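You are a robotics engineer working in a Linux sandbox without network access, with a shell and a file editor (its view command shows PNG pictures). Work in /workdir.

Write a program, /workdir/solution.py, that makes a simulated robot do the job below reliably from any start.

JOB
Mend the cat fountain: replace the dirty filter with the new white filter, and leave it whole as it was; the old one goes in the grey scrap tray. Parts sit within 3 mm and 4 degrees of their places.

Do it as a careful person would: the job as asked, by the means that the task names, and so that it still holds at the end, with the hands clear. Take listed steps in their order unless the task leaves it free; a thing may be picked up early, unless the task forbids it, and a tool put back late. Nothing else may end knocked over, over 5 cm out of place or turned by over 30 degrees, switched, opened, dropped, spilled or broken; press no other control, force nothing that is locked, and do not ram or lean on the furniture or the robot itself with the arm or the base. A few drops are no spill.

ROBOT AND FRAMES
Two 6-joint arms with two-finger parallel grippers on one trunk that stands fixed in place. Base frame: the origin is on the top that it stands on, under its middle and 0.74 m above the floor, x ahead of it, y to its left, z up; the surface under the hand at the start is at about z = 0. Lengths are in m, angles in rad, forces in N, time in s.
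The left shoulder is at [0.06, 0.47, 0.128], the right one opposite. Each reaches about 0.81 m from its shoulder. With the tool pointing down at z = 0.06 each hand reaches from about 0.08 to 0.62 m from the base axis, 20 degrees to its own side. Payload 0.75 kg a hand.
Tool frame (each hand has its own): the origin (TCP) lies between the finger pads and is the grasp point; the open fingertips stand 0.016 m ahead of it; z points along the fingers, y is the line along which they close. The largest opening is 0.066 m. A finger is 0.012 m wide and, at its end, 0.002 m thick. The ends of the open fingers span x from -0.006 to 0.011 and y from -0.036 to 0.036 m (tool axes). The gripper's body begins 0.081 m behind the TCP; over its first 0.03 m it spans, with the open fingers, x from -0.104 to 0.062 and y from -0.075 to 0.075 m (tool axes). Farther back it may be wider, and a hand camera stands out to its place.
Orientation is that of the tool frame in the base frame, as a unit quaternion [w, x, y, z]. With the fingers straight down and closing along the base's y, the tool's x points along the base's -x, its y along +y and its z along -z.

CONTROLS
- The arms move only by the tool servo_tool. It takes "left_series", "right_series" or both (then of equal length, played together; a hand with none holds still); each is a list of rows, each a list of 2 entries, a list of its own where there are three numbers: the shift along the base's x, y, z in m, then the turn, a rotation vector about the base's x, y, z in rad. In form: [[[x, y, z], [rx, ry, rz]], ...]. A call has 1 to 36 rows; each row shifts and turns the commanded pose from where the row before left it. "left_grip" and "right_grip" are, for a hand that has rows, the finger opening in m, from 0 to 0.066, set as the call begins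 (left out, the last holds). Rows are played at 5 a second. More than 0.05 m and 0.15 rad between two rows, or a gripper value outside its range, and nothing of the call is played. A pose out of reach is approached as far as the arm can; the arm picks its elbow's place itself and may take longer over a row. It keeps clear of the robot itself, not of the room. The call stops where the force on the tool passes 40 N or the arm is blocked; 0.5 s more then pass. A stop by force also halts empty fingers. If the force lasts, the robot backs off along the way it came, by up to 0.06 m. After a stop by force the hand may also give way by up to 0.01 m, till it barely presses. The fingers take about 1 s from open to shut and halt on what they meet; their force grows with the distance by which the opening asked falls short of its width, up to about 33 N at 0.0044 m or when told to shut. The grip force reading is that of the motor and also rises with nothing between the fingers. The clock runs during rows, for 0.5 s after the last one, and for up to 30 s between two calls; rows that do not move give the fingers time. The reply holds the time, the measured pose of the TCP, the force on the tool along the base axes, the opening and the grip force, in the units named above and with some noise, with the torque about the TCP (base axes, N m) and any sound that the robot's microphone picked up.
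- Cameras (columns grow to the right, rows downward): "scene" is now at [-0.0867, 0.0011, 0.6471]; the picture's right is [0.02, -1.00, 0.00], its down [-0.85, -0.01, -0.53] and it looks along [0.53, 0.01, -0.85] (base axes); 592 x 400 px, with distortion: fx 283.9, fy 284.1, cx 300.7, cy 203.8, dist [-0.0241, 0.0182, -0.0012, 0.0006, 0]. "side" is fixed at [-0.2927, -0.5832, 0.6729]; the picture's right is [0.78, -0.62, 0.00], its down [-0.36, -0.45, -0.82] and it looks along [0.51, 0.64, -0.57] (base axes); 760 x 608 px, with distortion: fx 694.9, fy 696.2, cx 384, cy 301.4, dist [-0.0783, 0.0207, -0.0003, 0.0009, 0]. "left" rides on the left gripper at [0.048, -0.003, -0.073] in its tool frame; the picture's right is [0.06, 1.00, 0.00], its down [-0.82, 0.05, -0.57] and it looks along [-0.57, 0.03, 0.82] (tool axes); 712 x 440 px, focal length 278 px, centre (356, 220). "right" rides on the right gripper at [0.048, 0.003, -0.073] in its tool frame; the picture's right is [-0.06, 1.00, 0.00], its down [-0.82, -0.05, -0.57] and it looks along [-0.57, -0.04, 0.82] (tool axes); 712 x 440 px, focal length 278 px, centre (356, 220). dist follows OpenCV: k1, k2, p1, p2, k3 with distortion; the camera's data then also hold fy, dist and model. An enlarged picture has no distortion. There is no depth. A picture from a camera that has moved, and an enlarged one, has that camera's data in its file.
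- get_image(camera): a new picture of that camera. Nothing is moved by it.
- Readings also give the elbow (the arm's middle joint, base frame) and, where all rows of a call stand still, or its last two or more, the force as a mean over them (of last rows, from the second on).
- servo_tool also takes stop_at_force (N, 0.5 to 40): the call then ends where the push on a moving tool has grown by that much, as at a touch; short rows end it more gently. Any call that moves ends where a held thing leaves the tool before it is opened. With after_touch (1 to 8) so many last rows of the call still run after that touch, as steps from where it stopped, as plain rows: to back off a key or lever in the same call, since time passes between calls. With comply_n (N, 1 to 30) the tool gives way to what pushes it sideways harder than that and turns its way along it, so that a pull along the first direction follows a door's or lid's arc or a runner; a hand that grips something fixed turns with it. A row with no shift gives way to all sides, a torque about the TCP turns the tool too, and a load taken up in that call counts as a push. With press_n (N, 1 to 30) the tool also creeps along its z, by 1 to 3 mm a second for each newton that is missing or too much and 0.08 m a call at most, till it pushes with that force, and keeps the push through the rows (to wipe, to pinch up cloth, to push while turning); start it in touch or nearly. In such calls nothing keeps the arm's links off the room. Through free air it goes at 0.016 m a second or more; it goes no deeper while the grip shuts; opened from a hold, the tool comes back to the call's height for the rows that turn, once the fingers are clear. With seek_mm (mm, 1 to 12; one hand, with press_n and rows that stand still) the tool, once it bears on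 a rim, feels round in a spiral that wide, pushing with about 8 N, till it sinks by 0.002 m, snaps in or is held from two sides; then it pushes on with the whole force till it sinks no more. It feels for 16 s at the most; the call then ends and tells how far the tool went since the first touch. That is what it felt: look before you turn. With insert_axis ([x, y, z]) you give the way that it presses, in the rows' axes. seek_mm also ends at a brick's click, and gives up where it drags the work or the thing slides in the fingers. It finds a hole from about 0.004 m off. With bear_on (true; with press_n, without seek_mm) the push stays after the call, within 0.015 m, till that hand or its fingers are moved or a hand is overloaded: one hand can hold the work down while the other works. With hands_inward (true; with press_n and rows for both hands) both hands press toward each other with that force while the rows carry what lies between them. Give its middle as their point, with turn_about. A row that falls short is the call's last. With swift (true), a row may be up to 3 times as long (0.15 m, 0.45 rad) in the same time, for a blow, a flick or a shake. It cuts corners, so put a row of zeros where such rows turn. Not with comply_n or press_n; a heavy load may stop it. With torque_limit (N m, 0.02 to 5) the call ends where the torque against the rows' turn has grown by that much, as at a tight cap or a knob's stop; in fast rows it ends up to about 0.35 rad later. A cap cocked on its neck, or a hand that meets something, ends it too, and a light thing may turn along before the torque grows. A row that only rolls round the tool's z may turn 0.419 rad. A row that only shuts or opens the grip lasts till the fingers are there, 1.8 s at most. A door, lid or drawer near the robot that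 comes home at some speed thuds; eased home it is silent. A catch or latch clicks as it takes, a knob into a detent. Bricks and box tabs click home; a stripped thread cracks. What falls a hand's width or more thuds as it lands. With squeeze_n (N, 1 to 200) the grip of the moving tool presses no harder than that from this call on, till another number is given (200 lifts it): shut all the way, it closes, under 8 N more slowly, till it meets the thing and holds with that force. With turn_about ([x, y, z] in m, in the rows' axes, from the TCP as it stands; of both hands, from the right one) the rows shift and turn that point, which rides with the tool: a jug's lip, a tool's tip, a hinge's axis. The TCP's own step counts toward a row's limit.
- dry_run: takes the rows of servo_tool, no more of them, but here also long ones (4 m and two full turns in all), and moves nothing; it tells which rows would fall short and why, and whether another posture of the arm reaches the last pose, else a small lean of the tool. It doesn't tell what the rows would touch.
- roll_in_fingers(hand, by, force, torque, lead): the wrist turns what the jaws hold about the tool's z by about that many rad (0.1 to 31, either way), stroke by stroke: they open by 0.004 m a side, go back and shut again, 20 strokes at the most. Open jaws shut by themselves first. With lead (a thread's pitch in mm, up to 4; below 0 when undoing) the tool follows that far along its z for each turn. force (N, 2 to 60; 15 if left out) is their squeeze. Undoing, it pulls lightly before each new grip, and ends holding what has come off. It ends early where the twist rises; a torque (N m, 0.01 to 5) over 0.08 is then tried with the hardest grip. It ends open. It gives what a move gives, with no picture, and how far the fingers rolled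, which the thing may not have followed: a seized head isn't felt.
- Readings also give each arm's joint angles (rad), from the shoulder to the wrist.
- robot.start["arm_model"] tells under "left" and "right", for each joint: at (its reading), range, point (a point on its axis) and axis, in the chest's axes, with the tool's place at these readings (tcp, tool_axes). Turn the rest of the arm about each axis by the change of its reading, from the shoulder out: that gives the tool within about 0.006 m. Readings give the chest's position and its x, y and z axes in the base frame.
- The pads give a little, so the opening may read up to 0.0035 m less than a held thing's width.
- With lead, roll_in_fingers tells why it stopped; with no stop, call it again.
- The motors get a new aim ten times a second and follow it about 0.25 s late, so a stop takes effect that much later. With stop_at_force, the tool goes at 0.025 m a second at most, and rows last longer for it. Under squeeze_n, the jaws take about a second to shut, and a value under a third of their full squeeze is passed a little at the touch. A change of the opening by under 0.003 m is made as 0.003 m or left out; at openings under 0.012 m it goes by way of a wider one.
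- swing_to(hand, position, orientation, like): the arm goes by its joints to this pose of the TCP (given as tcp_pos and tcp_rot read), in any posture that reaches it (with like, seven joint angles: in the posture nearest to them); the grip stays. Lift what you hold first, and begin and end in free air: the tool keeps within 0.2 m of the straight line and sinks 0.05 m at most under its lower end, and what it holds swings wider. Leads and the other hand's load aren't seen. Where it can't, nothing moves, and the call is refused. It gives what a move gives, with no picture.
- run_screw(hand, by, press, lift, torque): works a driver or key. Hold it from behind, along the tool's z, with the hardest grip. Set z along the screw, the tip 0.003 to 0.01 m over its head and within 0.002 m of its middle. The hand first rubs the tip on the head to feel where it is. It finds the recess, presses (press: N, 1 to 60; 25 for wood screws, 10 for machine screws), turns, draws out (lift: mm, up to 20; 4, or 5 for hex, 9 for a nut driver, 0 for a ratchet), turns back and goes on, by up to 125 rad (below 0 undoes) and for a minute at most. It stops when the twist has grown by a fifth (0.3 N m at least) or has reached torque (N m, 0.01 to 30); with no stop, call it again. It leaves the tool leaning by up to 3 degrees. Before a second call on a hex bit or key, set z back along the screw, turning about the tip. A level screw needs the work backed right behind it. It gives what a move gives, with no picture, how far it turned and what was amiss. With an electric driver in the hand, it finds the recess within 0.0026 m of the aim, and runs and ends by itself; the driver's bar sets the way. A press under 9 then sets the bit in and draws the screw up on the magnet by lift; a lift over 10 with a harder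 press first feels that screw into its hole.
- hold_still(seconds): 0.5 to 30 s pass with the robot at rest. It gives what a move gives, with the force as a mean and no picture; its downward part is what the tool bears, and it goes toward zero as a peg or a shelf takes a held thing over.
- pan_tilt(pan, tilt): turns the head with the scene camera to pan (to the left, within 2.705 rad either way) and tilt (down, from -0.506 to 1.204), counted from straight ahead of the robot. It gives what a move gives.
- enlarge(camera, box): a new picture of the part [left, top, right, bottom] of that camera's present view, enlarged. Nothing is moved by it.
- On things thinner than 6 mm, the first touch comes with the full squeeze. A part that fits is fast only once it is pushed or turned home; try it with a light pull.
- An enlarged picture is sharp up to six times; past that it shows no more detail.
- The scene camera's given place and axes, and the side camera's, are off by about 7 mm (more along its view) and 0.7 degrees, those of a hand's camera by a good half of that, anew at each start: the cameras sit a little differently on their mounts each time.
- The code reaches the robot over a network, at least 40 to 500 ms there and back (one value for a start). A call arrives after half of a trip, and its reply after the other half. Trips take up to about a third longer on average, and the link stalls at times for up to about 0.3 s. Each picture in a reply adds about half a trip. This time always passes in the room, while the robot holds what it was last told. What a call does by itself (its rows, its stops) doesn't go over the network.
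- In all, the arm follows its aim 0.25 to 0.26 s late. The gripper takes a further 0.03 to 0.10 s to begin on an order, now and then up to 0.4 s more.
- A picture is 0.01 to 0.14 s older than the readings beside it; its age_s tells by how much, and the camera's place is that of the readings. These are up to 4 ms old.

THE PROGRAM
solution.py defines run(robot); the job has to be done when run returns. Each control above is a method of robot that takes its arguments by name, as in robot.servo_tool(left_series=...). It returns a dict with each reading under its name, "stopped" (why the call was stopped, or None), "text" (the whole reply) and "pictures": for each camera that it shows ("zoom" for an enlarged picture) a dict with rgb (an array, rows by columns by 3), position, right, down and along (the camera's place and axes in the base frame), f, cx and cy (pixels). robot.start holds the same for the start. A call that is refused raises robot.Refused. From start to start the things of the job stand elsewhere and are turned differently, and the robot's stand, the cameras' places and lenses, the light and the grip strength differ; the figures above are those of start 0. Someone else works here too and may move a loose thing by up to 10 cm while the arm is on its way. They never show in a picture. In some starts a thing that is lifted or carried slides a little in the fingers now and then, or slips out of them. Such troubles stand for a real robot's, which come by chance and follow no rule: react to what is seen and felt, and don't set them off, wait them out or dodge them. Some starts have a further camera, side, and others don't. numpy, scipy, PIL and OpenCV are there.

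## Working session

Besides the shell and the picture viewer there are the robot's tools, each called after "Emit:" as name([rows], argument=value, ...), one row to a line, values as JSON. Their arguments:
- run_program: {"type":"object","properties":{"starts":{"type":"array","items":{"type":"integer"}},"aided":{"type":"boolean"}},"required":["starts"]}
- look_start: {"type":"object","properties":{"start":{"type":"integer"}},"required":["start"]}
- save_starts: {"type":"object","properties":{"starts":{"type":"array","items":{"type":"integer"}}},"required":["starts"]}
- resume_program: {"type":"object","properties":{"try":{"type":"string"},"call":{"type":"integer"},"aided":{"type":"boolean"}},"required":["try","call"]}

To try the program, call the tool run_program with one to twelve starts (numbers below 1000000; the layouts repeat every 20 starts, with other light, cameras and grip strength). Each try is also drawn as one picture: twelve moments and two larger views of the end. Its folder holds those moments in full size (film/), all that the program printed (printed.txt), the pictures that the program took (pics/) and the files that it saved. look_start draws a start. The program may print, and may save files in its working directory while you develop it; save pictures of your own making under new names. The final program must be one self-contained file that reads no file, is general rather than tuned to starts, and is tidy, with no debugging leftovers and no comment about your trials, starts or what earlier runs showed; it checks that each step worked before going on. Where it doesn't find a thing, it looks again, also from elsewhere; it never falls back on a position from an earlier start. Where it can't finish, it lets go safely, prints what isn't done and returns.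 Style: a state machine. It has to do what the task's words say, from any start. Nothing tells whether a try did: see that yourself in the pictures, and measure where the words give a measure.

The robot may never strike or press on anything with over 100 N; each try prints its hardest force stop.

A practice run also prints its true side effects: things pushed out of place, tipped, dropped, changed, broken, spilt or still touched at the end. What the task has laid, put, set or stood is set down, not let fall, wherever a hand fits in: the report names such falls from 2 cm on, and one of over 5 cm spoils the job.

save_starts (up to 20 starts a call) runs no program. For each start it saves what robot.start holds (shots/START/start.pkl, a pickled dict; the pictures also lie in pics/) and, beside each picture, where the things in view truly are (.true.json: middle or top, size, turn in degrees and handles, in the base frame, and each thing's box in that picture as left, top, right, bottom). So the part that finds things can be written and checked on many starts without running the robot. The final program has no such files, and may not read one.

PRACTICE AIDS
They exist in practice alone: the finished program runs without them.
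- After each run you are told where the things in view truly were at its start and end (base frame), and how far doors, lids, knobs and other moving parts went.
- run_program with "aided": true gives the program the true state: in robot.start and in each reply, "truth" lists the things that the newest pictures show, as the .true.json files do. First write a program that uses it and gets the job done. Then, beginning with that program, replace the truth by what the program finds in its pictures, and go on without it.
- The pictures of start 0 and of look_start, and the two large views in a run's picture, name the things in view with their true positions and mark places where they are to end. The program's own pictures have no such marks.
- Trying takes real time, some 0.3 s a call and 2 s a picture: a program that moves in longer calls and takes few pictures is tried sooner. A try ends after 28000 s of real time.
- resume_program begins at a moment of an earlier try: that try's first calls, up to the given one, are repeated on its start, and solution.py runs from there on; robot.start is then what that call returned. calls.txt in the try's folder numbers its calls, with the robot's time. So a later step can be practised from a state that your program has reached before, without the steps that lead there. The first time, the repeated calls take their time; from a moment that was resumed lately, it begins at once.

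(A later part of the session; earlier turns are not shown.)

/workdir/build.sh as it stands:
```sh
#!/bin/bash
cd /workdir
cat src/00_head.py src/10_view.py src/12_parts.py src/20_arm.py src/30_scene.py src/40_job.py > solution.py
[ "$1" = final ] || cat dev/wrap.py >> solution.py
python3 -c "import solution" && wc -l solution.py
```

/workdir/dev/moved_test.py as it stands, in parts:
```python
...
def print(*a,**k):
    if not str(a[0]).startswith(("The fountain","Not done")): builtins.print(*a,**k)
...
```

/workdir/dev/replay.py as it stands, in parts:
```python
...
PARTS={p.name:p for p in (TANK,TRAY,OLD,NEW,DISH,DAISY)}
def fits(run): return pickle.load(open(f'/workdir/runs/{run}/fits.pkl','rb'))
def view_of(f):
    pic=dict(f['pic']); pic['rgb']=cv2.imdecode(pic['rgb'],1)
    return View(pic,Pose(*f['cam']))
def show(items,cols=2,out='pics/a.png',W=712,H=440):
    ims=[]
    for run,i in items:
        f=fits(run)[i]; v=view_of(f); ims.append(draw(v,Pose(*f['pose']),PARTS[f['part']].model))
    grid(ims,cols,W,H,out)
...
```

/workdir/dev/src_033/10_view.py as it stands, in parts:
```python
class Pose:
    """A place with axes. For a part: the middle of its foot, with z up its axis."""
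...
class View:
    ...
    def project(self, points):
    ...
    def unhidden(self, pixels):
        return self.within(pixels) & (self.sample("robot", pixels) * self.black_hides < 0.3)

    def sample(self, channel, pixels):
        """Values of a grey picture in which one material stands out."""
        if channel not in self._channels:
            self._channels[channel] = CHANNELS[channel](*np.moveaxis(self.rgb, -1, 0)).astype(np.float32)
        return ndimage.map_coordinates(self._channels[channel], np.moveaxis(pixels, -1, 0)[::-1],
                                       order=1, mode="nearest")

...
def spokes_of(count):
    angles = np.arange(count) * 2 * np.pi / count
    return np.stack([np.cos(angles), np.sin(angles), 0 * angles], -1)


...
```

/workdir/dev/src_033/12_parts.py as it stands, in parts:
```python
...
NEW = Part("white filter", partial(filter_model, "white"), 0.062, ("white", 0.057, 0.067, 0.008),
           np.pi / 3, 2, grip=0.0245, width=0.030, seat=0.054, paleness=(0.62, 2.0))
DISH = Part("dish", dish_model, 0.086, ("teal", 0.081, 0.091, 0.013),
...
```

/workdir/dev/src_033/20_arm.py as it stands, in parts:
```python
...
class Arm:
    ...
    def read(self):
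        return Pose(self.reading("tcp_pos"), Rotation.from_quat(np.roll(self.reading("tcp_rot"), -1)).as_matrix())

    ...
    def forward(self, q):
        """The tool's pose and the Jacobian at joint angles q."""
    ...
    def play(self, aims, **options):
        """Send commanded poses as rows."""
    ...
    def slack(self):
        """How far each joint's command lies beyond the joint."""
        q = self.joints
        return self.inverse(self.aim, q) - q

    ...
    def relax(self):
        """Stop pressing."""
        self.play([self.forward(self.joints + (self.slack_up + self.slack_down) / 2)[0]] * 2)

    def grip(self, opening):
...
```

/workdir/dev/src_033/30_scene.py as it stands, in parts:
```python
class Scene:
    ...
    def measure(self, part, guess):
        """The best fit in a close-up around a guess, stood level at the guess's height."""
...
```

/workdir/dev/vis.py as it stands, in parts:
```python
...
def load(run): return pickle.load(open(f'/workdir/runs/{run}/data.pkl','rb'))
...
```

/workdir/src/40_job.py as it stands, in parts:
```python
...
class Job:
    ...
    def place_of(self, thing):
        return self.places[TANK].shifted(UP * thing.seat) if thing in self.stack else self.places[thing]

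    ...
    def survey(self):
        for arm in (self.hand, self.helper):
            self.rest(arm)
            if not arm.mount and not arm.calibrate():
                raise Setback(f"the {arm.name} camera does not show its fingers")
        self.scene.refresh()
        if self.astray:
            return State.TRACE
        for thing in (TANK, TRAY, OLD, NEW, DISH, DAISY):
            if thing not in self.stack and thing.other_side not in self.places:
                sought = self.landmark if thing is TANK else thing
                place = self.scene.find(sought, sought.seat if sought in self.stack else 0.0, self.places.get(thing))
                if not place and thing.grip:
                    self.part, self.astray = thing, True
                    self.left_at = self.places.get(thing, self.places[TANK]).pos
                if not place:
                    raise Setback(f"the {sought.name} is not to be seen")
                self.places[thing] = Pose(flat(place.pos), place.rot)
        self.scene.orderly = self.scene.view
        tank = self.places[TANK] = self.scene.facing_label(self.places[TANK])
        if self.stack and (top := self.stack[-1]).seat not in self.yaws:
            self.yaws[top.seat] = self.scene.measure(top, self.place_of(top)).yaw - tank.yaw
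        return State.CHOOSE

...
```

```bash
cd /workdir; ./build.sh; sed -n 1,112p runs/034_start208/log.txt | grep -v "step #" | cut -c1-230
```

```text
1556 solution.py
[0s #0] SURVEY daisy left lean 15 swerve 0 open 0.0659 daisy (216.0 -113.0 117.0) y-85 t0
    calibrate left True (-2.6 5.4 5.4)
    calibrate right True (-1.8 0.6 0.6)
    #8 fit0 scene dish d0.03 sh 0.90 n 275 at (219.3 -106.4 68.8) yaw 5 tilt 0.2 vsguess (3.3 -0.4 -12.2) err (3.3 6.6 -12.2) 0.5s
    #9 fit1 scene scrap d0.03 sh 1.00 n 120 at (290.0 -384.2 -10.7) yaw 0 tilt 0.2 vsguess (14.0 -14.2 -10.7) err (4.0 7.8 -11.2) 0.2s
    #10 fit2 scene white d0.03 sh 0.95 n 225 at (144.2 106.7 -10.6) yaw 8 tilt 0.2 vsguess (6.2 2.7 -10.6) err (2.2 6.7 -11.1) 0.1s
    LABEL -175.6 true -85.0 yaws {}
    #11 fit3 scene daisy d0.03 sh 1.00 n 84 at (217.1 -105.9 108.4) yaw -175 tilt 0.3 vsguess (4.8 -1.4 -8.6) err (1.1 7.1 -8.6) 0.0s
[7s #11] CHOOSE daisy left lean 15 swerve 0 open 0.0659 daisy (216.0 -113.0 117.0) y-85 t0
[7s #11] PLAN daisy left lean 15 swerve 0 open 0.0659 daisy (216.0 -113.0 117.0) y-85 t0
[7s #11] HOLD daisy right lean 22 swerve 0 open 0.0659 daisy (216.0 -113.0 117.0) y-85 t0
    #14 fit4 hand dish d0.07 sh 0.95 n 271 at (215.7 -120.6 75.6) yaw -175 tilt 3.2 vsguess (3.3 -16.1 -5.4) err (-0.3 -7.6 -5.4) 0.1s
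    #17 sunk left off (3.2 2.9 -1.3) ang [ 0.9 -0.7  0.5] daisy (216.0 -113.0 117.0) y-85 t0 | tank (216.0 -113.0 0.5) y-85 t0
    #18 fit5 hand dish d0.015 sh 0.92 n 226 at (208.3 -122.3 77.9) yaw -175 tilt 0.3 vsguess (-1.0 -0.2 0.9) err (-7.7 -9.3 -3.1) 0.5s
    #19 sunk left off (2.9 2.3 -1.7) ang [ 1.1 -0.8  0.9] daisy (216.0 -113.0 117.0) y-85 t0 | tank (216.0 -113.0 0.5) y-85 t0
    #29 feel left reached 1.1 off (2.5 2.0 1.1) F [0.0, -0.7, 10.3] daisy (216.0 -113.0 117.0) y-85 t0 | tank (216.0 -113.0 0.5) y-85 t0
      push left (214.9 -89.7 100.0) F [-0.1, 0.0, 14.8] daisy (216.0 -113.0 117.0) y-85 t0 | dish (216.0 -113.0 81.0) y-85 t0 | tank (216.0 -113.0 0.5) y-85 t0
[39s #30] TAKE daisy right lean 22 swerve 0 open 0.0659 daisy (216.0 -113.0 117.0) y-85 t0
    #32 fit6 hand dish d0.07 sh 0.74 n 211 at (225.5 -107.8 81.3) yaw -176 tilt 2.9 vsguess (13.1 -3.3 0.3) err (9.5 5.2 0.3) 0.5s
    #35 sunk right off (0.2 0.4 0.2) ang [ 0.  -0.3 -0. ] daisy (216.0 -113.0 117.0) y-85 t0 | tank (216.0 -113.0 0.5) y-85 t0
    #36 fit7 hand dish d0.015 sh 0.84 n 133 at (215.2 -106.0 80.6) yaw -175 tilt 0.3 vsguess (-3.2 1.4 0.9) err (-0.8 7.0 -0.4) 0.5s
    #38 sunk right off (1.7 -0.1 -0.1) ang [-0.  -0.  -0.1] daisy (216.0 -113.0 117.0) y-85 t0 | tank (216.0 -113.0 0.5) y-85 t0
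    #42 feel right reached None off (-0.7 -0.5 0.2) F [-0.5, 1.3, 2.9] daisy (216.0 -113.0 117.0) y-85 t0 | tank (216.0 -113.0 0.5) y-85 t0
    #44 fit8 hand daisy d0.012 sh 0.62 n 42 at (214.1 -107.0 117.0) yaw -175 tilt 0.3 vsguess (1.3 -0.7 0.7) err (-1.9 6.0 0.0) 0.3s
[60s #44] UNCLIP daisy right lean 22 swerve 0 open 0.0254 daisy (216.0 -113.0 117.0) y-85 t0
      push right (212.5 -107.3 148.1) F [-3.1, 0.1, 0.0] daisy (216.0 -113.0 117.0) y-85 t0 | dish (216.0 -113.0 81.0) y-85 t0 | tank (216.0 -113.0 0.5) y-85 t0
      push right (212.5 -107.3 148.0) F [-2.4, 0.2, 1.4] daisy (216.0 -113.0 117.0) y-85 t0 | dish (216.0 -113.0 81.0) y-85 t0 | tank (216.0 -113.0 0.5) y-85 t0
      push right (212.5 -107.3 148.1) F [-1.9, 0.0, -7.4] daisy (216.0 -113.0 117.0) y-85 t0 | dish (216.0 -113.0 81.0) y-85 t0 | tank (216.0 -113.0 0.5) y-85 t0
      push right (212.5 -107.3 148.1) F [-2.4, 0.2, -7.1] daisy (216.0 -113.0 117.0) y-85 t0 | dish (216.0 -113.0 81.0) y-85 t0 | tank (216.0 -113.0 0.5) y-85 t0
      push right (212.5 -107.3 148.1) F [-1.2, 1.7, -14.0] daisy (216.0 -113.0 117.0) y-85 t0 | dish (216.0 -113.0 81.0) y-85 t0 | tank (216.0 -113.0 0.5) y-85 t0
    #50 heard pop
      push right (213.2 -107.2 149.7) F [-4.3, -3.8, -3.7] daisy (216.0 -113.0 118.0) y-85 t0 | dish (216.0 -113.0 81.0) y-85 t0 | tank (216.0 -113.0 0.5) y-85 t0
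    #52 fit9 hand daisy d0.012 sh 0.59 n 41 at (213.5 -105.9 153.4) yaw -174 tilt 0.3 vsguess (0.0 0.2 -0.0) err (-0.5 6.1 0.4) 0.3s
[83s #57] LIFT daisy right lean 22 swerve 0 open 0.0254 daisy (215.0 -111.0 158.0) y-84 t1
    #59 fit10 hand daisy d0.012 sh 0.58 n 43 at (214.0 -103.7 163.9) yaw -174 tilt 1.4 vsguess (-0.2 0.1 -0.0) err (-1.0 6.3 -0.1) 0.5s
[84s #59] PARK daisy right lean 22 swerve 0 open 0.0254 daisy (215.0 -110.0 164.0) y-84 t1
    #62 fit11 hand daisy d0.012 sh 0.52 n 44 at (288.0 80.4 60.5) yaw -175 tilt 0.7 vsguess (0.1 -0.1 -0.1) err (-4.0 7.4 0.5) 0.4s
    #64 sunk right off (-0.3 -0.2 -0.6) ang [ 0.1 -0.  -0. ] daisy (294.0 73.0 41.0) y-85 t0 | tank (216.0 -113.0 0.5) y-85 t0
    #77 feel right reached 0.0 off (1.1 2.1 0.0) F [0.2, 0.2, 11.4] daisy (296.0 75.0 0.0) y-86 t0 | tank (216.0 -113.0 0.5) y-85 t0
[117s #81] SURVEY daisy right lean 22 swerve 0 open 0.0659 daisy (294.0 76.0 0.0) y-85 t0
    #85 fit12 scene dish d0.03 sh 0.94 n 285 at (220.0 -106.0 68.8) yaw 178 tilt 0.2 vsguess (7.6 -1.5 -12.2) err (4.0 6.0 -12.2) 0.1s
    #86 fit13 scene scrap d0.03 sh 1.00 n 120 at (289.8 -383.9 -10.4) yaw 0 tilt 0.2 vsguess (6.6 -6.1 -10.4) err (3.8 8.1 -10.9) 0.1s
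    #87 fit14 scene white d0.03 sh 0.96 n 227 at (144.2 106.7 -10.6) yaw 8 tilt 0.2 vsguess (4.0 2.1 -10.6) err (2.2 6.7 -11.1) 0.0s
    #88 fit15 scene daisy d0.03 sh 0.99 n 83 at (294.9 82.7 -8.3) yaw -175 tilt 0.2 vsguess (3.8 0.3 -8.3) err (0.9 6.7 -8.3) 0.0s
    LABEL -175.2 true -85.0 yaws {0.117: np.float64(1.0)}
    #89 fit16 scene dish d0.03 sh 0.93 n 284 at (220.1 -106.0 68.7) yaw 178 tilt 0.2 vsguess (7.0 -1.9 -12.3) err (4.1 6.0 -12.3) 0.1s
[127s #89] CHOOSE daisy right lean 22 swerve 0 open 0.0659 daisy (294.0 76.0 0.0) y-85 t0
[127s #89] PLAN dish right lean 22 swerve 0 open 0.0659 dish (216.0 -112.0 81.0) y-167 t0
[127s #89] TAKE dish right lean 15 swerve 0 open 0.0659 dish (216.0 -112.0 81.0) y-167 t0
    #92 fit17 hand dish d0.07 sh 0.96 n 270 at (219.1 -106.7 80.0) yaw -168 tilt 0.3 vsguess (6.1 -2.6 -1.0) err (3.1 5.3 -1.0) 0.1s
    #95 sunk right off (-0.3 -0.0 0.5) ang [0.  0.1 0.1] dish (216.0 -112.0 81.0) y-167 t0 | tank (216.0 -113.0 0.5) y-85 t0
    #96 fit18 hand dish d0.015 sh 0.98 n 191 at (215.9 -106.3 79.9) yaw -168 tilt 0.1 vsguess (-2.6 0.3 0.1) err (-0.1 5.7 -1.1) 0.0s
    #98 sunk right off (1.0 -0.4 -0.1) ang [ 0.2  0.  -0.4] dish (216.0 -112.0 81.0) y-167 t0 | tank (216.0 -113.0 0.5) y-85 t0
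    #102 feel right reached None off (-0.3 -0.1 -0.6) F [1.1, 0.7, 2.6] dish (216.0 -112.0 81.0) y-167 t0 | tank (216.0 -113.0 0.5) y-85 t0
    #104 fit19 hand dish d0.012 sh 0.96 n 148 at (215.6 -106.8 80.3) yaw -168 tilt 0.2 vsguess (1.0 -1.1 1.3) err (-1.4 6.2 -0.7) 0.0s
[149s #104] LIFT dish right lean 15 swerve 0 open 0.0325 dish (217.0 -113.0 81.0) y-168 t0
    #106 fit20 hand dish d0.012 sh 0.93 n 142 at (216.7 -106.8 164.2) yaw -169 tilt 1.2 vsguess (0.2 0.6 -0.2) err (0.7 6.2 0.2) 0.0s
[152s #106] PARK dish right lean 15 swerve 0 open 0.0325 dish (216.0 -113.0 164.0) y-168 t1
    #109 fit21 hand dish d0.012 sh 1.00 n 156 at (59.1 -224.6 53.0) yaw -145 tilt 1.7 vsguess (0.1 -1.2 0.2) err (0.1 7.4 0.0) 0.0s
    #111 sunk right off (-0.2 -0.0 0.4) ang [-0.1 -0.1  0.1] dish (61.0 -227.0 43.0) y-146 t1 | tank (216.0 -113.0 0.5) y-85 t0
    #123 feel right reached -0.5 off (-1.0 3.0 -0.5) F [-0.5, -4.0, 20.4] dish (63.0 -224.0 0.0) y-148 t0 | tank (216.0 -113.0 0.5) y-85 t0
[182s #127] SURVEY dish right lean 15 swerve 0 open 0.0659 dish (62.0 -223.0 0.0) y-148 t0
    #131 fit22 scene tank d0.03 sh 0.99 n 219 at (221.2 -106.9 -14.1) yaw -175 tilt 0.1 vsguess (8.2 -2.8 -14.1) err (5.2 6.1 -14.6) 0.1s
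    #132 fit23 scene scrap d0.03 sh 1.00 n 120 at (289.9 -384.0 -10.5) yaw 0 tilt 0.2 vsguess (6.7 -6.2 -10.5) err (3.9 8.0 -11.0) 0.1s
    #133 fit24 scene white d0.03 sh 0.94 n 223 at (144.2 106.7 -10.6) yaw 8 tilt 0.2 vsguess (4.0 2.1 -10.6) err (2.2 6.7 -11.1) 0.1s
    #134 fit25 scene dish d0.03 sh 0.91 n 277 at (65.8 -217.8 -12.2) yaw -148 tilt 0.2 vsguess (6.9 -1.5 -12.2) err (3.8 5.2 -12.2) 0.5s
    #135 fit26 scene daisy d0.03 sh 1.00 n 84 at (294.8 82.7 -8.1) yaw -175 tilt 0.2 vsguess (5.0 1.3 -8.1) err (0.8 6.7 -8.1) 0.1s
    LABEL -175.2 true -85.0 yaws {0.117: np.float64(1.0), 0.081: np.float64(353.1)}
```

```bash
cd /workdir; python3 - <<'EOF'
import pickle
F=pickle.load(open('runs/034_start208/fits.pkl','rb'))
for i in range(6,14):
    t=F[i]['truth']; print(i,F[i]['call'],{k[:6]:(v['yaw'],v['centre']) for k,v in t.items() if k in('teal dish','fountain tank','daisy spout','dirty filter')})
EOF
sed -n 48,60p runs/034_start208/calls.txt; ls runs/034_start208/film
# dish yaw when first taken vs at start in all aided runs
for d in runs/03[34]_*; do a=$(grep -m1 "SURVEY" $d/log.txt | grep -o "y-\?[0-9]*"); b=$(grep -m1 "TAKE dish" $d/log.txt | grep -o " y-\?[0-9]* t"); echo $d $a $b; done
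```

```text
6 32 {'founta': (-85.0, [0.216, -0.113, 0.064]), 'teal d': (-85.0, [0.216, -0.113, 0.098]), 'daisy ': (-85.0, [0.216, -0.113, 0.131])}
7 36 {'founta': (-85.0, [0.216, -0.113, 0.064]), 'teal d': (-85.0, [0.216, -0.113, 0.098]), 'daisy ': (-85.0, [0.216, -0.113, 0.131])}
8 44 {'founta': (-85.0, [0.216, -0.113, 0.064]), 'teal d': (-85.0, [0.216, -0.113, 0.098]), 'daisy ': (-85.0, [0.216, -0.113, 0.131])}
9 52 {'founta': (-85.0, [0.216, -0.113, 0.064]), 'teal d': (-85.0, [0.216, -0.113, 0.098]), 'daisy ': (-84.0, [0.214, -0.112, 0.167])}
10 59 {'founta': (-85.0, [0.216, -0.113, 0.064]), 'teal d': (-167.0, [0.216, -0.112, 0.098]), 'daisy ': (-84.0, [0.215, -0.11, 0.178])}
11 62 {'founta': (-85.0, [0.216, -0.113, 0.064]), 'teal d': (-167.0, [0.216, -0.112, 0.098]), 'daisy ': (-85.0, [0.292, 0.073, 0.074])}
12 85 {'founta': (-85.0, [0.216, -0.113, 0.064]), 'teal d': (-167.0, [0.216, -0.112, 0.098]), 'daisy ': (-85.0, [0.294, 0.076, 0.014])}
13 86 {'founta': (-85.0, [0.216, -0.113, 0.064]), 'teal d': (-167.0, [0.216, -0.112, 0.098]), 'daisy ': (-85.0, [0.294, 0.076, 0.014])}
48 65.0 s servo_tool
49 66.1 s servo_tool
50 67.3 s servo_tool
51 69.7 s servo_tool
52 69.7 s get_image
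53 71.3 s servo_tool
54 72.7 s servo_tool
55 75.0 s servo_tool
56 77.4 s servo_tool
57 83.2 s servo_tool
58 84.4 s servo_tool
59 84.4 s get_image
60 89.0 s servo_tool
00_0s.png
01_34s.png
02_70s.png
03_120s.png
04_160s.png
05_212s.png
06_286s.png
07_374s.png
08_476s.png
09_578s.png
10_663s.png
11_711s.png
runs/033_start104 y y y-98 y-98 t
runs/033_start202 y y y-100 y-101 t
runs/033_start205 y y y-92 y-92 t
runs/033_start207 y y y-81 y-80 t
runs/033_start208 y y y-85 y-85 t
runs/033_start210 y y y-76 y-75 t
runs/033_start24 y y y-98 y-98 t
runs/033_start27 y y y-81 y-78 t
runs/033_start30 y y y-76 y-76 t
runs/033_start32 y y y-93 y-90 t
runs/033_start36 y y y-104 y-104 t
runs/033_start38 y y y-92 y-92 t
runs/034_start104 y y y-98 y-98 t
runs/034_start208 y y y-85 y-167 t
runs/034_start40 y y y-91 y-91 t
runs/034_start41 y y y-86 y-87 t
runs/034_start42 y y y-100 y-100 t
runs/034_start43 y y y-99 y-99 t
runs/034_start44 y y y-98 y-98 t
runs/034_start45 y y y-92 y-93 t
runs/034_start46 y y y-89 y-89 t
runs/034_start47 y y y-81 y-80 t
runs/034_start48 y y y-85 y-85 t
runs/034_start49 y y y-91 y-90 t
```

```bash
cd /workdir; cat > solution.py <<'EOF'
def run(robot):
    print(robot.start["text"][:420])
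EOF
```

```text
(no output)
```

Emit:
resume_program(try="034_start208", call=54)

```text
start 208: the program ran to its end; ended at 73 s after 0 calls; force stops 0; side effects: cf flower is still touched; picture: runs/036_start208/film.png
truly, at the start (base frame, m): fountain tank middle [0.216, -0.113, 0.064], turned -85.0 degrees; white filter middle [0.142, 0.1, 0.016], turned -112.0 degrees; teal dish middle [0.216, -0.113, 0.098], turned -85.0 degrees; daisy spout middle [0.216, -0.113, 0.131], turned -85.0 degrees; scrap top [0.286, -0.392, 0.004], turned -90.0 degrees; grey scrap tray middle [0.286, -0.392, 0.018], turned -90.0 degrees; leaflet middle [0.508, -0.087, 0.133], turned -85.0 degrees
truly, at the end (base frame, m): fountain tank middle [0.216, -0.113, 0.064], turned -85.0 degrees; white filter middle [0.142, 0.1, 0.016], turned -112.0 degrees; teal dish middle [0.216, -0.112, 0.098], turned -167.0 degrees; daisy spout middle [0.214, -0.111, 0.169], turned -84.0 degrees; scrap top [0.286, -0.392, 0.004], turned -90.0 degrees; leaflet middle [0.508, -0.087, 0.133], turned -85.0 degrees; grey scrap tray middle [0.286, -0.392, 0.018], turned -90.0 degrees
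time_s: 72.7
left_tcp_pos: [0.2111, -0.0907, 0.1217]
left_tcp_rot: [-0.295, -0.595, 0.685, -0.297]
left_force: [-1.4, -0.1, -4.5]
left_mean force: [-0.49, 0.13, -3.52]
left_torque: [-0.07, -0.08, 0.09]
left_opening: 0.0659
left_finger_force: 0.1
left_joint angles: [1.194, 0.393, 0.0, 1.632, 0.862, 0.445, 1.957]
left_elbow: [0.122, 0.3121, 0.3821]
right_tcp_pos: [0.212, -0.1062, 0.1858]
right_tcp_rot: [0.183, -0.552,
```

Emit:
resume_program(try="034_start208", call=55)

```text
start 208: the program ran to its end; ended at 75 s after 0 calls; force stops 0; side effects: cf flower is still touched; picture: runs/037_start208/film.png
truly, at the start (base frame, m): fountain tank middle [0.216, -0.113, 0.064], turned -85.0 degrees; white filter middle [0.142, 0.1, 0.016], turned -112.0 degrees; teal dish middle [0.216, -0.113, 0.098], turned -85.0 degrees; daisy spout middle [0.216, -0.113, 0.131], turned -85.0 degrees; scrap top [0.286, -0.392, 0.004], turned -90.0 degrees; grey scrap tray middle [0.286, -0.392, 0.018], turned -90.0 degrees; leaflet middle [0.508, -0.087, 0.133], turned -85.0 degrees
truly, at the end (base frame, m): fountain tank middle [0.216, -0.113, 0.064], turned -85.0 degrees; white filter middle [0.142, 0.1, 0.016], turned -112.0 degrees; teal dish middle [0.216, -0.112, 0.098], turned -167.0 degrees; daisy spout middle [0.215, -0.111, 0.169], turned -84.0 degrees; scrap top [0.286, -0.392, 0.004], turned -90.0 degrees; leaflet middle [0.508, -0.087, 0.133], turned -85.0 degrees; grey scrap tray middle [0.286, -0.392, 0.018], turned -90.0 degrees
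time_s: 75.0
left_tcp_pos: [0.2247, -0.0002, 0.1331]
left_tcp_rot: [-0.283, -0.596, 0.691, -0.295]
left_force: [2.2, -6.5, -2.8]
left_mean force: [3.11, -6.35, -1.74]
left_torque: [-0.06, -0.07, 0.11]
left_opening: 0.0659
left_finger_force: 0.1
left_joint angles: [1.079, 0.152, 0.0, 1.941, 0.984, 0.483, 1.737]
left_elbow: [0.109, 0.3781, 0.4161]
right_tcp_pos: [0.2121, -0.1059, 0.1867]
right_tcp_rot: [0.183, -0.552,
```

Emit:
resume_program(try="034_start208", call=56)

```text
start 208: the program ran to its end; ended at 77 s after 0 calls; force stops 0; side effects: cf flower is still touched; picture: runs/038_start208/film.png
truly, at the start (base frame, m): fountain tank middle [0.216, -0.113, 0.064], turned -85.0 degrees; white filter middle [0.142, 0.1, 0.016], turned -112.0 degrees; teal dish middle [0.216, -0.113, 0.098], turned -85.0 degrees; daisy spout middle [0.216, -0.113, 0.131], turned -85.0 degrees; scrap top [0.286, -0.392, 0.004], turned -90.0 degrees; grey scrap tray middle [0.286, -0.392, 0.018], turned -90.0 degrees; leaflet middle [0.508, -0.087, 0.133], turned -85.0 degrees
truly, at the end (base frame, m): fountain tank middle [0.216, -0.113, 0.064], turned -85.0 degrees; white filter middle [0.142, 0.1, 0.016], turned -112.0 degrees; teal dish middle [0.216, -0.112, 0.098], turned -167.0 degrees; daisy spout middle [0.215, -0.111, 0.17], turned -84.0 degrees; scrap top [0.286, -0.392, 0.004], turned -90.0 degrees; leaflet middle [0.508, -0.087, 0.133], turned -85.0 degrees; grey scrap tray middle [0.286, -0.392, 0.018], turned -90.0 degrees
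time_s: 77.4
left_tcp_pos: [0.2282, 0.0009, 0.2121]
left_tcp_rot: [-0.271, -0.607, 0.693, -0.279]
left_force: [-0.3, -1.6, -4.2]
left_mean force: [0.21, -0.67, -3.69]
left_torque: [-0.1, -0.04, 0.06]
left_opening: 0.0659
left_finger_force: 0.1
left_joint angles: [1.075, 0.066, 0.0, 1.749, 0.618, 0.705, 2.162]
left_elbow: [0.098, 0.4001, 0.4231]
right_tcp_pos: [0.2122, -0.1058, 0.1875]
right_tcp_rot: [0.184, -0.552, 0
```

Emit:
resume_program(try="034_start208", call=53)

```text
start 208: the program ran to its end; ended at 71 s after 0 calls; force stops 0; side effects: cf flower is still touched; picture: runs/039_start208/film.png
truly, at the start (base frame, m): fountain tank middle [0.216, -0.113, 0.064], turned -85.0 degrees; white filter middle [0.142, 0.1, 0.016], turned -112.0 degrees; teal dish middle [0.216, -0.113, 0.098], turned -85.0 degrees; daisy spout middle [0.216, -0.113, 0.131], turned -85.0 degrees; scrap top [0.286, -0.392, 0.004], turned -90.0 degrees; grey scrap tray middle [0.286, -0.392, 0.018], turned -90.0 degrees; leaflet middle [0.508, -0.087, 0.133], turned -85.0 degrees
truly, at the end (base frame, m): fountain tank middle [0.216, -0.113, 0.064], turned -85.0 degrees; white filter middle [0.142, 0.1, 0.016], turned -112.0 degrees; teal dish middle [0.216, -0.112, 0.098], turned -167.0 degrees; daisy spout middle [0.214, -0.111, 0.168], turned -84.0 degrees; scrap top [0.286, -0.392, 0.004], turned -90.0 degrees; leaflet middle [0.508, -0.087, 0.133], turned -85.0 degrees; grey scrap tray middle [0.286, -0.392, 0.018], turned -90.0 degrees
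time_s: 71.3
left_tcp_pos: [0.2177, -0.0872, 0.1034]
left_tcp_rot: [-0.28, -0.608, 0.68, -0.3]
left_force: [0.6, -3.8, -0.3]
left_torque: [0.01, -0.05, 0.03]
left_opening: 0.0659
left_finger_force: 0.0
left_joint angles: [1.196, 0.412, 0.0, 1.658, 0.859, 0.393, 1.96]
left_elbow: [0.124, 0.308, 0.3792]
right_tcp_pos: [0.2119, -0.1062, 0.1854]
right_tcp_rot: [0.182, -0.552, 0.808, 0.095]
right_force: [-0.2, 0.0, -4.0]
```

Emit:
resume_program(try="034_start208", call=52)

```text
start 208: the program ran to its end; ended at 70 s after 0 calls; force stops 0; side effects: cf dish is still touched; cf flower is still touched; picture: runs/040_start208/film.png
truly, at the start (base frame, m): fountain tank middle [0.216, -0.113, 0.064], turned -85.0 degrees; white filter middle [0.142, 0.1, 0.016], turned -112.0 degrees; teal dish middle [0.216, -0.113, 0.098], turned -85.0 degrees; daisy spout middle [0.216, -0.113, 0.131], turned -85.0 degrees; scrap top [0.286, -0.392, 0.004], turned -90.0 degrees; grey scrap tray middle [0.286, -0.392, 0.018], turned -90.0 degrees; leaflet middle [0.508, -0.087, 0.133], turned -85.0 degrees
truly, at the end (base frame, m): fountain tank middle [0.216, -0.113, 0.064], turned -85.0 degrees; white filter middle [0.142, 0.1, 0.016], turned -112.0 degrees; teal dish middle [0.216, -0.113, 0.098], turned -85.0 degrees; daisy spout middle [0.214, -0.112, 0.167], turned -84.0 degrees; scrap top [0.286, -0.392, 0.004], turned -90.0 degrees; leaflet middle [0.508, -0.087, 0.133], turned -85.0 degrees; grey scrap tray middle [0.286, -0.392, 0.018], turned -90.0 degrees
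taken
```

```bash
cd /workdir; ./build.sh final; cat dev/replay.py | head -50
```

```text
1448 solution.py
exec(open('/workdir/dev/vis.py').read())
PARTS={p.name:p for p in (TANK,TRAY,OLD,NEW,DISH,DAISY)}
def fits(run): return pickle.load(open(f'/workdir/runs/{run}/fits.pkl','rb'))
def view_of(f):
    pic=dict(f['pic']); pic['rgb']=cv2.imdecode(pic['rgb'],1)
    return View(pic,Pose(*f['cam']))
def show(items,cols=2,out='pics/a.png',W=712,H=440):
    ims=[]
    for run,i in items:
        f=fits(run)[i]; v=view_of(f); ims.append(draw(v,Pose(*f['pose']),PARTS[f['part']].model))
    grid(ims,cols,W,H,out)
import glob
def dec(pic):
    pic=dict(pic); pic['rgb']=cv2.imdecode(pic['rgb'],1); return View(pic)
def drops():
    out=[]
    for r in sorted(glob.glob('/workdir/runs/022_*/drops.pkl')):
        for d in pickle.load(open(r,'rb')): d['run']=r.split('/')[-2]; out.append(d)
    return out
```

```bash
cd /workdir; cat > dev/pale.py <<'EOF'
exec(open('/workdir/dev/replay.py').read())
import sys
rows=[]
for d in sorted(glob.glob('/workdir/runs/03[34]_*'))+sorted(glob.glob('/workdir/runs/03[01]_*')):
    run=d.split('/')[-1]
    try: F=fits(run)
    except Exception: continue
    for i,f in enumerate(F):
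        if 'filter' not in f['part'] or f.get('aslant'): continue
        p=PARTS[f['part']]; t=f['truth'].get(f['part'])
        if not t or t['tilt']>10: continue
        pose=Pose(*f['pose'])
        if np.linalg.norm(pose.pos-(np.array(t['centre'])-[0,0,0.0155]))>0.03: continue
        v=view_of(f)
        face=v.project(pose(spokes_of(32)*p.blob[1]+UP*p.blob[3])); face=face[v.unhidden(face)]
        if not len(face): continue
        pal=v.sample('pale',face)
        rows.append((f['part'],'scene' if f['cam'][0][2]>0.55 else 'hand', 'tank' if abs(pose.pos[2]-0.054)<0.012 and np.linalg.norm(pose.pos[:2]-f['truth']['fountain tank']['centre'][:2])<0.03 else 'else',np.median(pal),run,i,f['share'],len(face)))
import collections
g=collections.defaultdict(list)
for r in rows: g[r[:3]].append(r)
for k,v in sorted(g.items()):
    v.sort(key=lambda r:r[3]); m=np.array([r[3] for r in v])
    print(k,len(v),np.percentile(m,[0,1,5,50,95,99,100]).round(2))
    for r in (v[:3] if k[0].startswith('white') else v[-3:]): print('     ',round(r[3],2),r[4:])
EOF
python3 dev/pale.py; python3 - <<'EOF'
exec(open('/workdir/dev/replay.py').read())
show([('034_start208',52),('034_start208',76),('034_start208',77),('034_start208',51)])
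EOF
```

```text
('dirty filter', 'hand', 'else') 101 [0.41 0.42 0.44 0.48 0.52 0.54 0.54]
      0.53 ('031_start128', 30, 0.9256756756756757, 16)
      0.54 ('033_start205', 33, 0.906832298136646, 18)
      0.54 ('030_start128', 35, 0.9594594594594594, 17)
('dirty filter', 'hand', 'tank') 44 [0.44 0.44 0.45 0.49 0.52 0.53 0.53]
      0.52 ('033_start205', 32, 0.8692307692307693, 18)
      0.53 ('031_start128', 29, 0.8536585365853658, 15)
      0.53 ('030_start128', 29, 0.8195488721804511, 16)
('dirty filter', 'scene', 'else') 169 [0.44 0.45 0.45 0.46 0.48 0.48 0.48]
      0.48 ('033_start208', 38, 0.9067796610169492, 32)
      0.48 ('033_start208', 55, 0.8983050847457628, 32)
      0.48 ('033_start208', 79, 0.9152542372881356, 32)
('dirty filter', 'scene', 'tank') 20 [0.45 0.45 0.45 0.46 0.47 0.47 0.47]
      0.47 ('033_start38', 27, 0.7754237288135594, 32)
      0.47 ('033_start210', 27, 0.7796610169491526, 32)
      0.47 ('034_start48', 27, 0.7754237288135594, 32)
('white filter', 'hand', 'else') 235 [0.68 0.72 0.74 0.78 0.81 0.82 0.83]
      0.68 ('031_start128', 43, 0.9246575342465754, 19)
      0.71 ('034_start48', 46, 0.9141104294478528, 21)
      0.71 ('034_start48', 47, 0.8223684210526315, 21)
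('white filter', 'hand', 'tank') 49 [0.61 0.64 0.68 0.76 0.8  0.81 0.81]
      0.61 ('034_start208', 52, 0.0, 16)
      0.66 ('034_start43', 53, 0.7580645161290323, 17)
      0.67 ('034_start44', 52, 0.7363636363636363, 17)
('white filter', 'scene', 'else') 199 [0.75 0.76 0.76 0.77 0.79 0.8  0.8 ]
      0.75 ('030_start128', 80, 0.905829596412556, 32)
      0.76 ('030_start16', 22, 0.940677966101695, 32)
      0.76 ('030_start16', 13, 0.9152542372881356, 32)
```

View /workdir/pics/a.png

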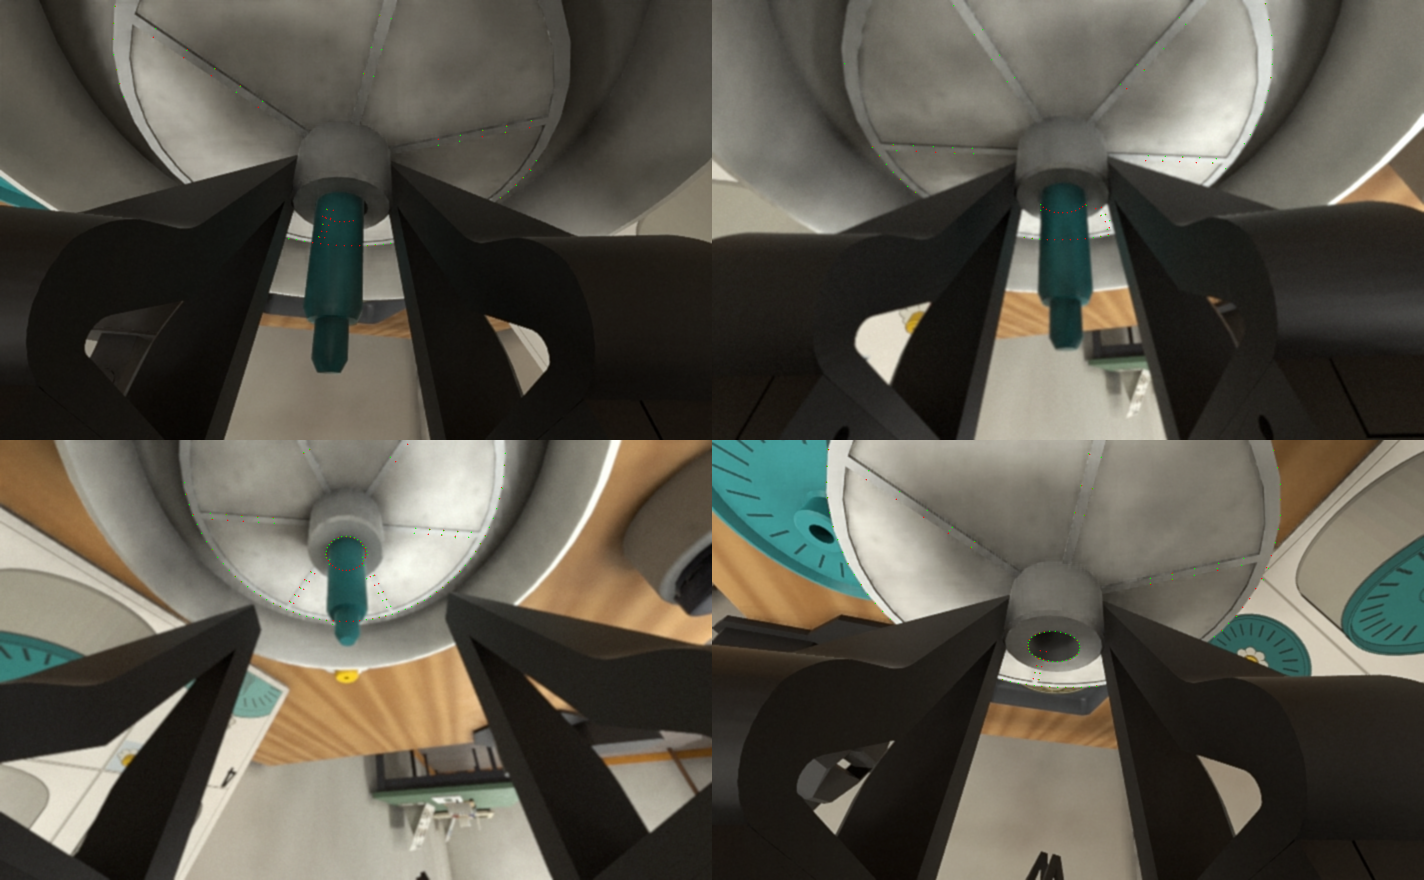

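```bash
cd /workdir; cp -r src dev/src_034; python3 - <<'EOF'
import re
def sub(f,a,b):
    s=open(f).read(); assert s.count(a)==1,(f,a,s.count(a)); open(f,'w').write(s.replace(a,b))
sub('src/20_arm.py','''        """Stop pressing."""
        self.play([self.forward(self.joints + (self.slack_up + self.slack_down) / 2)[0]] * 2)
''','''        """Stop pressing, little by little."""
        q, loose = self.joints, (self.slack_up + self.slack_down) / 2
        self.play([self.forward(q + slack)[0] for slack in np.linspace(self.slack(), loose, 7)[1:]])
''')
sub('src/12_parts.py','paleness=(0.62, 2.0)','paleness=(0.57, 2.0)')
sub('src/40_job.py','''        if self.stack and (top := self.stack[-1]).seat not in self.yaws:
            self.yaws[top.seat] = self.scene.measure(top, self.place_of(top)).yaw - tank.yaw
''','''        uncovered = self.stack[1:] or self.stack
        for part in uncovered:
            if part.seat not in self.yaws:
                self.yaws[part.seat] = self.scene.measure(part, self.place_of(part)).yaw - tank.yaw
''')
EOF
./build.sh final; awk 'length>120' solution.py; python3 -m pyflakes solution.py 2>&1 | head; tail -c 1200 src/40_job.py
```

```text
1451 solution.py
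        """The arms and leans, each with a swerve, that take the part from any place: most room and least twist first."""
python3.13: No module named pyflakes

            self.places[self.part] = Pose(flat(place.pos), turn(UP * place.yaw))
        else:
            self.places[self.part] = place
        if self.part is OLD.other_side and self.scrapped:
            self.astray = False
            return State.SURVEY
        return State.PLAN

    def give_up(self):
        troubles = (Setback, self.link.robot.Refused)
        with suppress(*troubles):
            self.withdraw_offer()
        if self.holding:
            with suppress(*troubles):
                self.hand.relax()
                self.hand.feel_down(self.hand.tool, -np.arange(0.0, self.hand.tool.pos[2], 0.004))
        with suppress(*troubles):
            if self.grasp:
                self.let_go()
        for arm in (self.hand, self.helper):
            with suppress(*troubles):
                self.rest(arm)
        left = [f"fit the {part.name}" for i, part in enumerate(self.WHOLE) if self.stack[:i + 1] != self.WHOLE[:i + 1]]
        left += ["press the daisy home"] * (not self.clicked)
        print("Not done: " + ", ".join(["scrap the dirty filter"] * (not self.scrapped) + left or ["the last check"]))
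        return State.END


def run(robot):
    Job(robot).run()
```

```bash
cd /workdir; python3 - <<'EOF'
def sub(f,a,b):
    s=open(f).read(); assert s.count(a)==1,(f,a,s.count(a)); open(f,'w').write(s.replace(a,b))
sub('src/40_job.py','"""The arms and leans, each with a swerve, that take the part from any place: most room and least twist first."""','"""Arms and leans, each with a swerve, that take the part from any place: most room and least twist first."""')
EOF
./build.sh final; awk 'length>120' solution.py; cp solution.py dev/final_041.py
python3 - <<'EOF'
import ast,re
src=open('/workdir/solution.py').read(); t=ast.parse(src)
names=set()
for n in ast.walk(t):
    if isinstance(n,(ast.FunctionDef,ast.ClassDef)): names.add(n.name)
    if isinstance(n,ast.Attribute) and isinstance(n.ctx,ast.Store): names.add(n.attr)
    if isinstance(n,ast.Name) and isinstance(n.ctx,ast.Store): names.add(n.id)
    if isinstance(n,ast.alias): names.add(n.asname or n.name)
    if isinstance(n,ast.arg): names.add(n.arg)
print([n for n in sorted(names) if len(re.findall(r'\b'+re.escape(n)+r'\b',src,re.I))<2])
EOF
```

```text
1451 solution.py
['__call__', '__matmul__']
```

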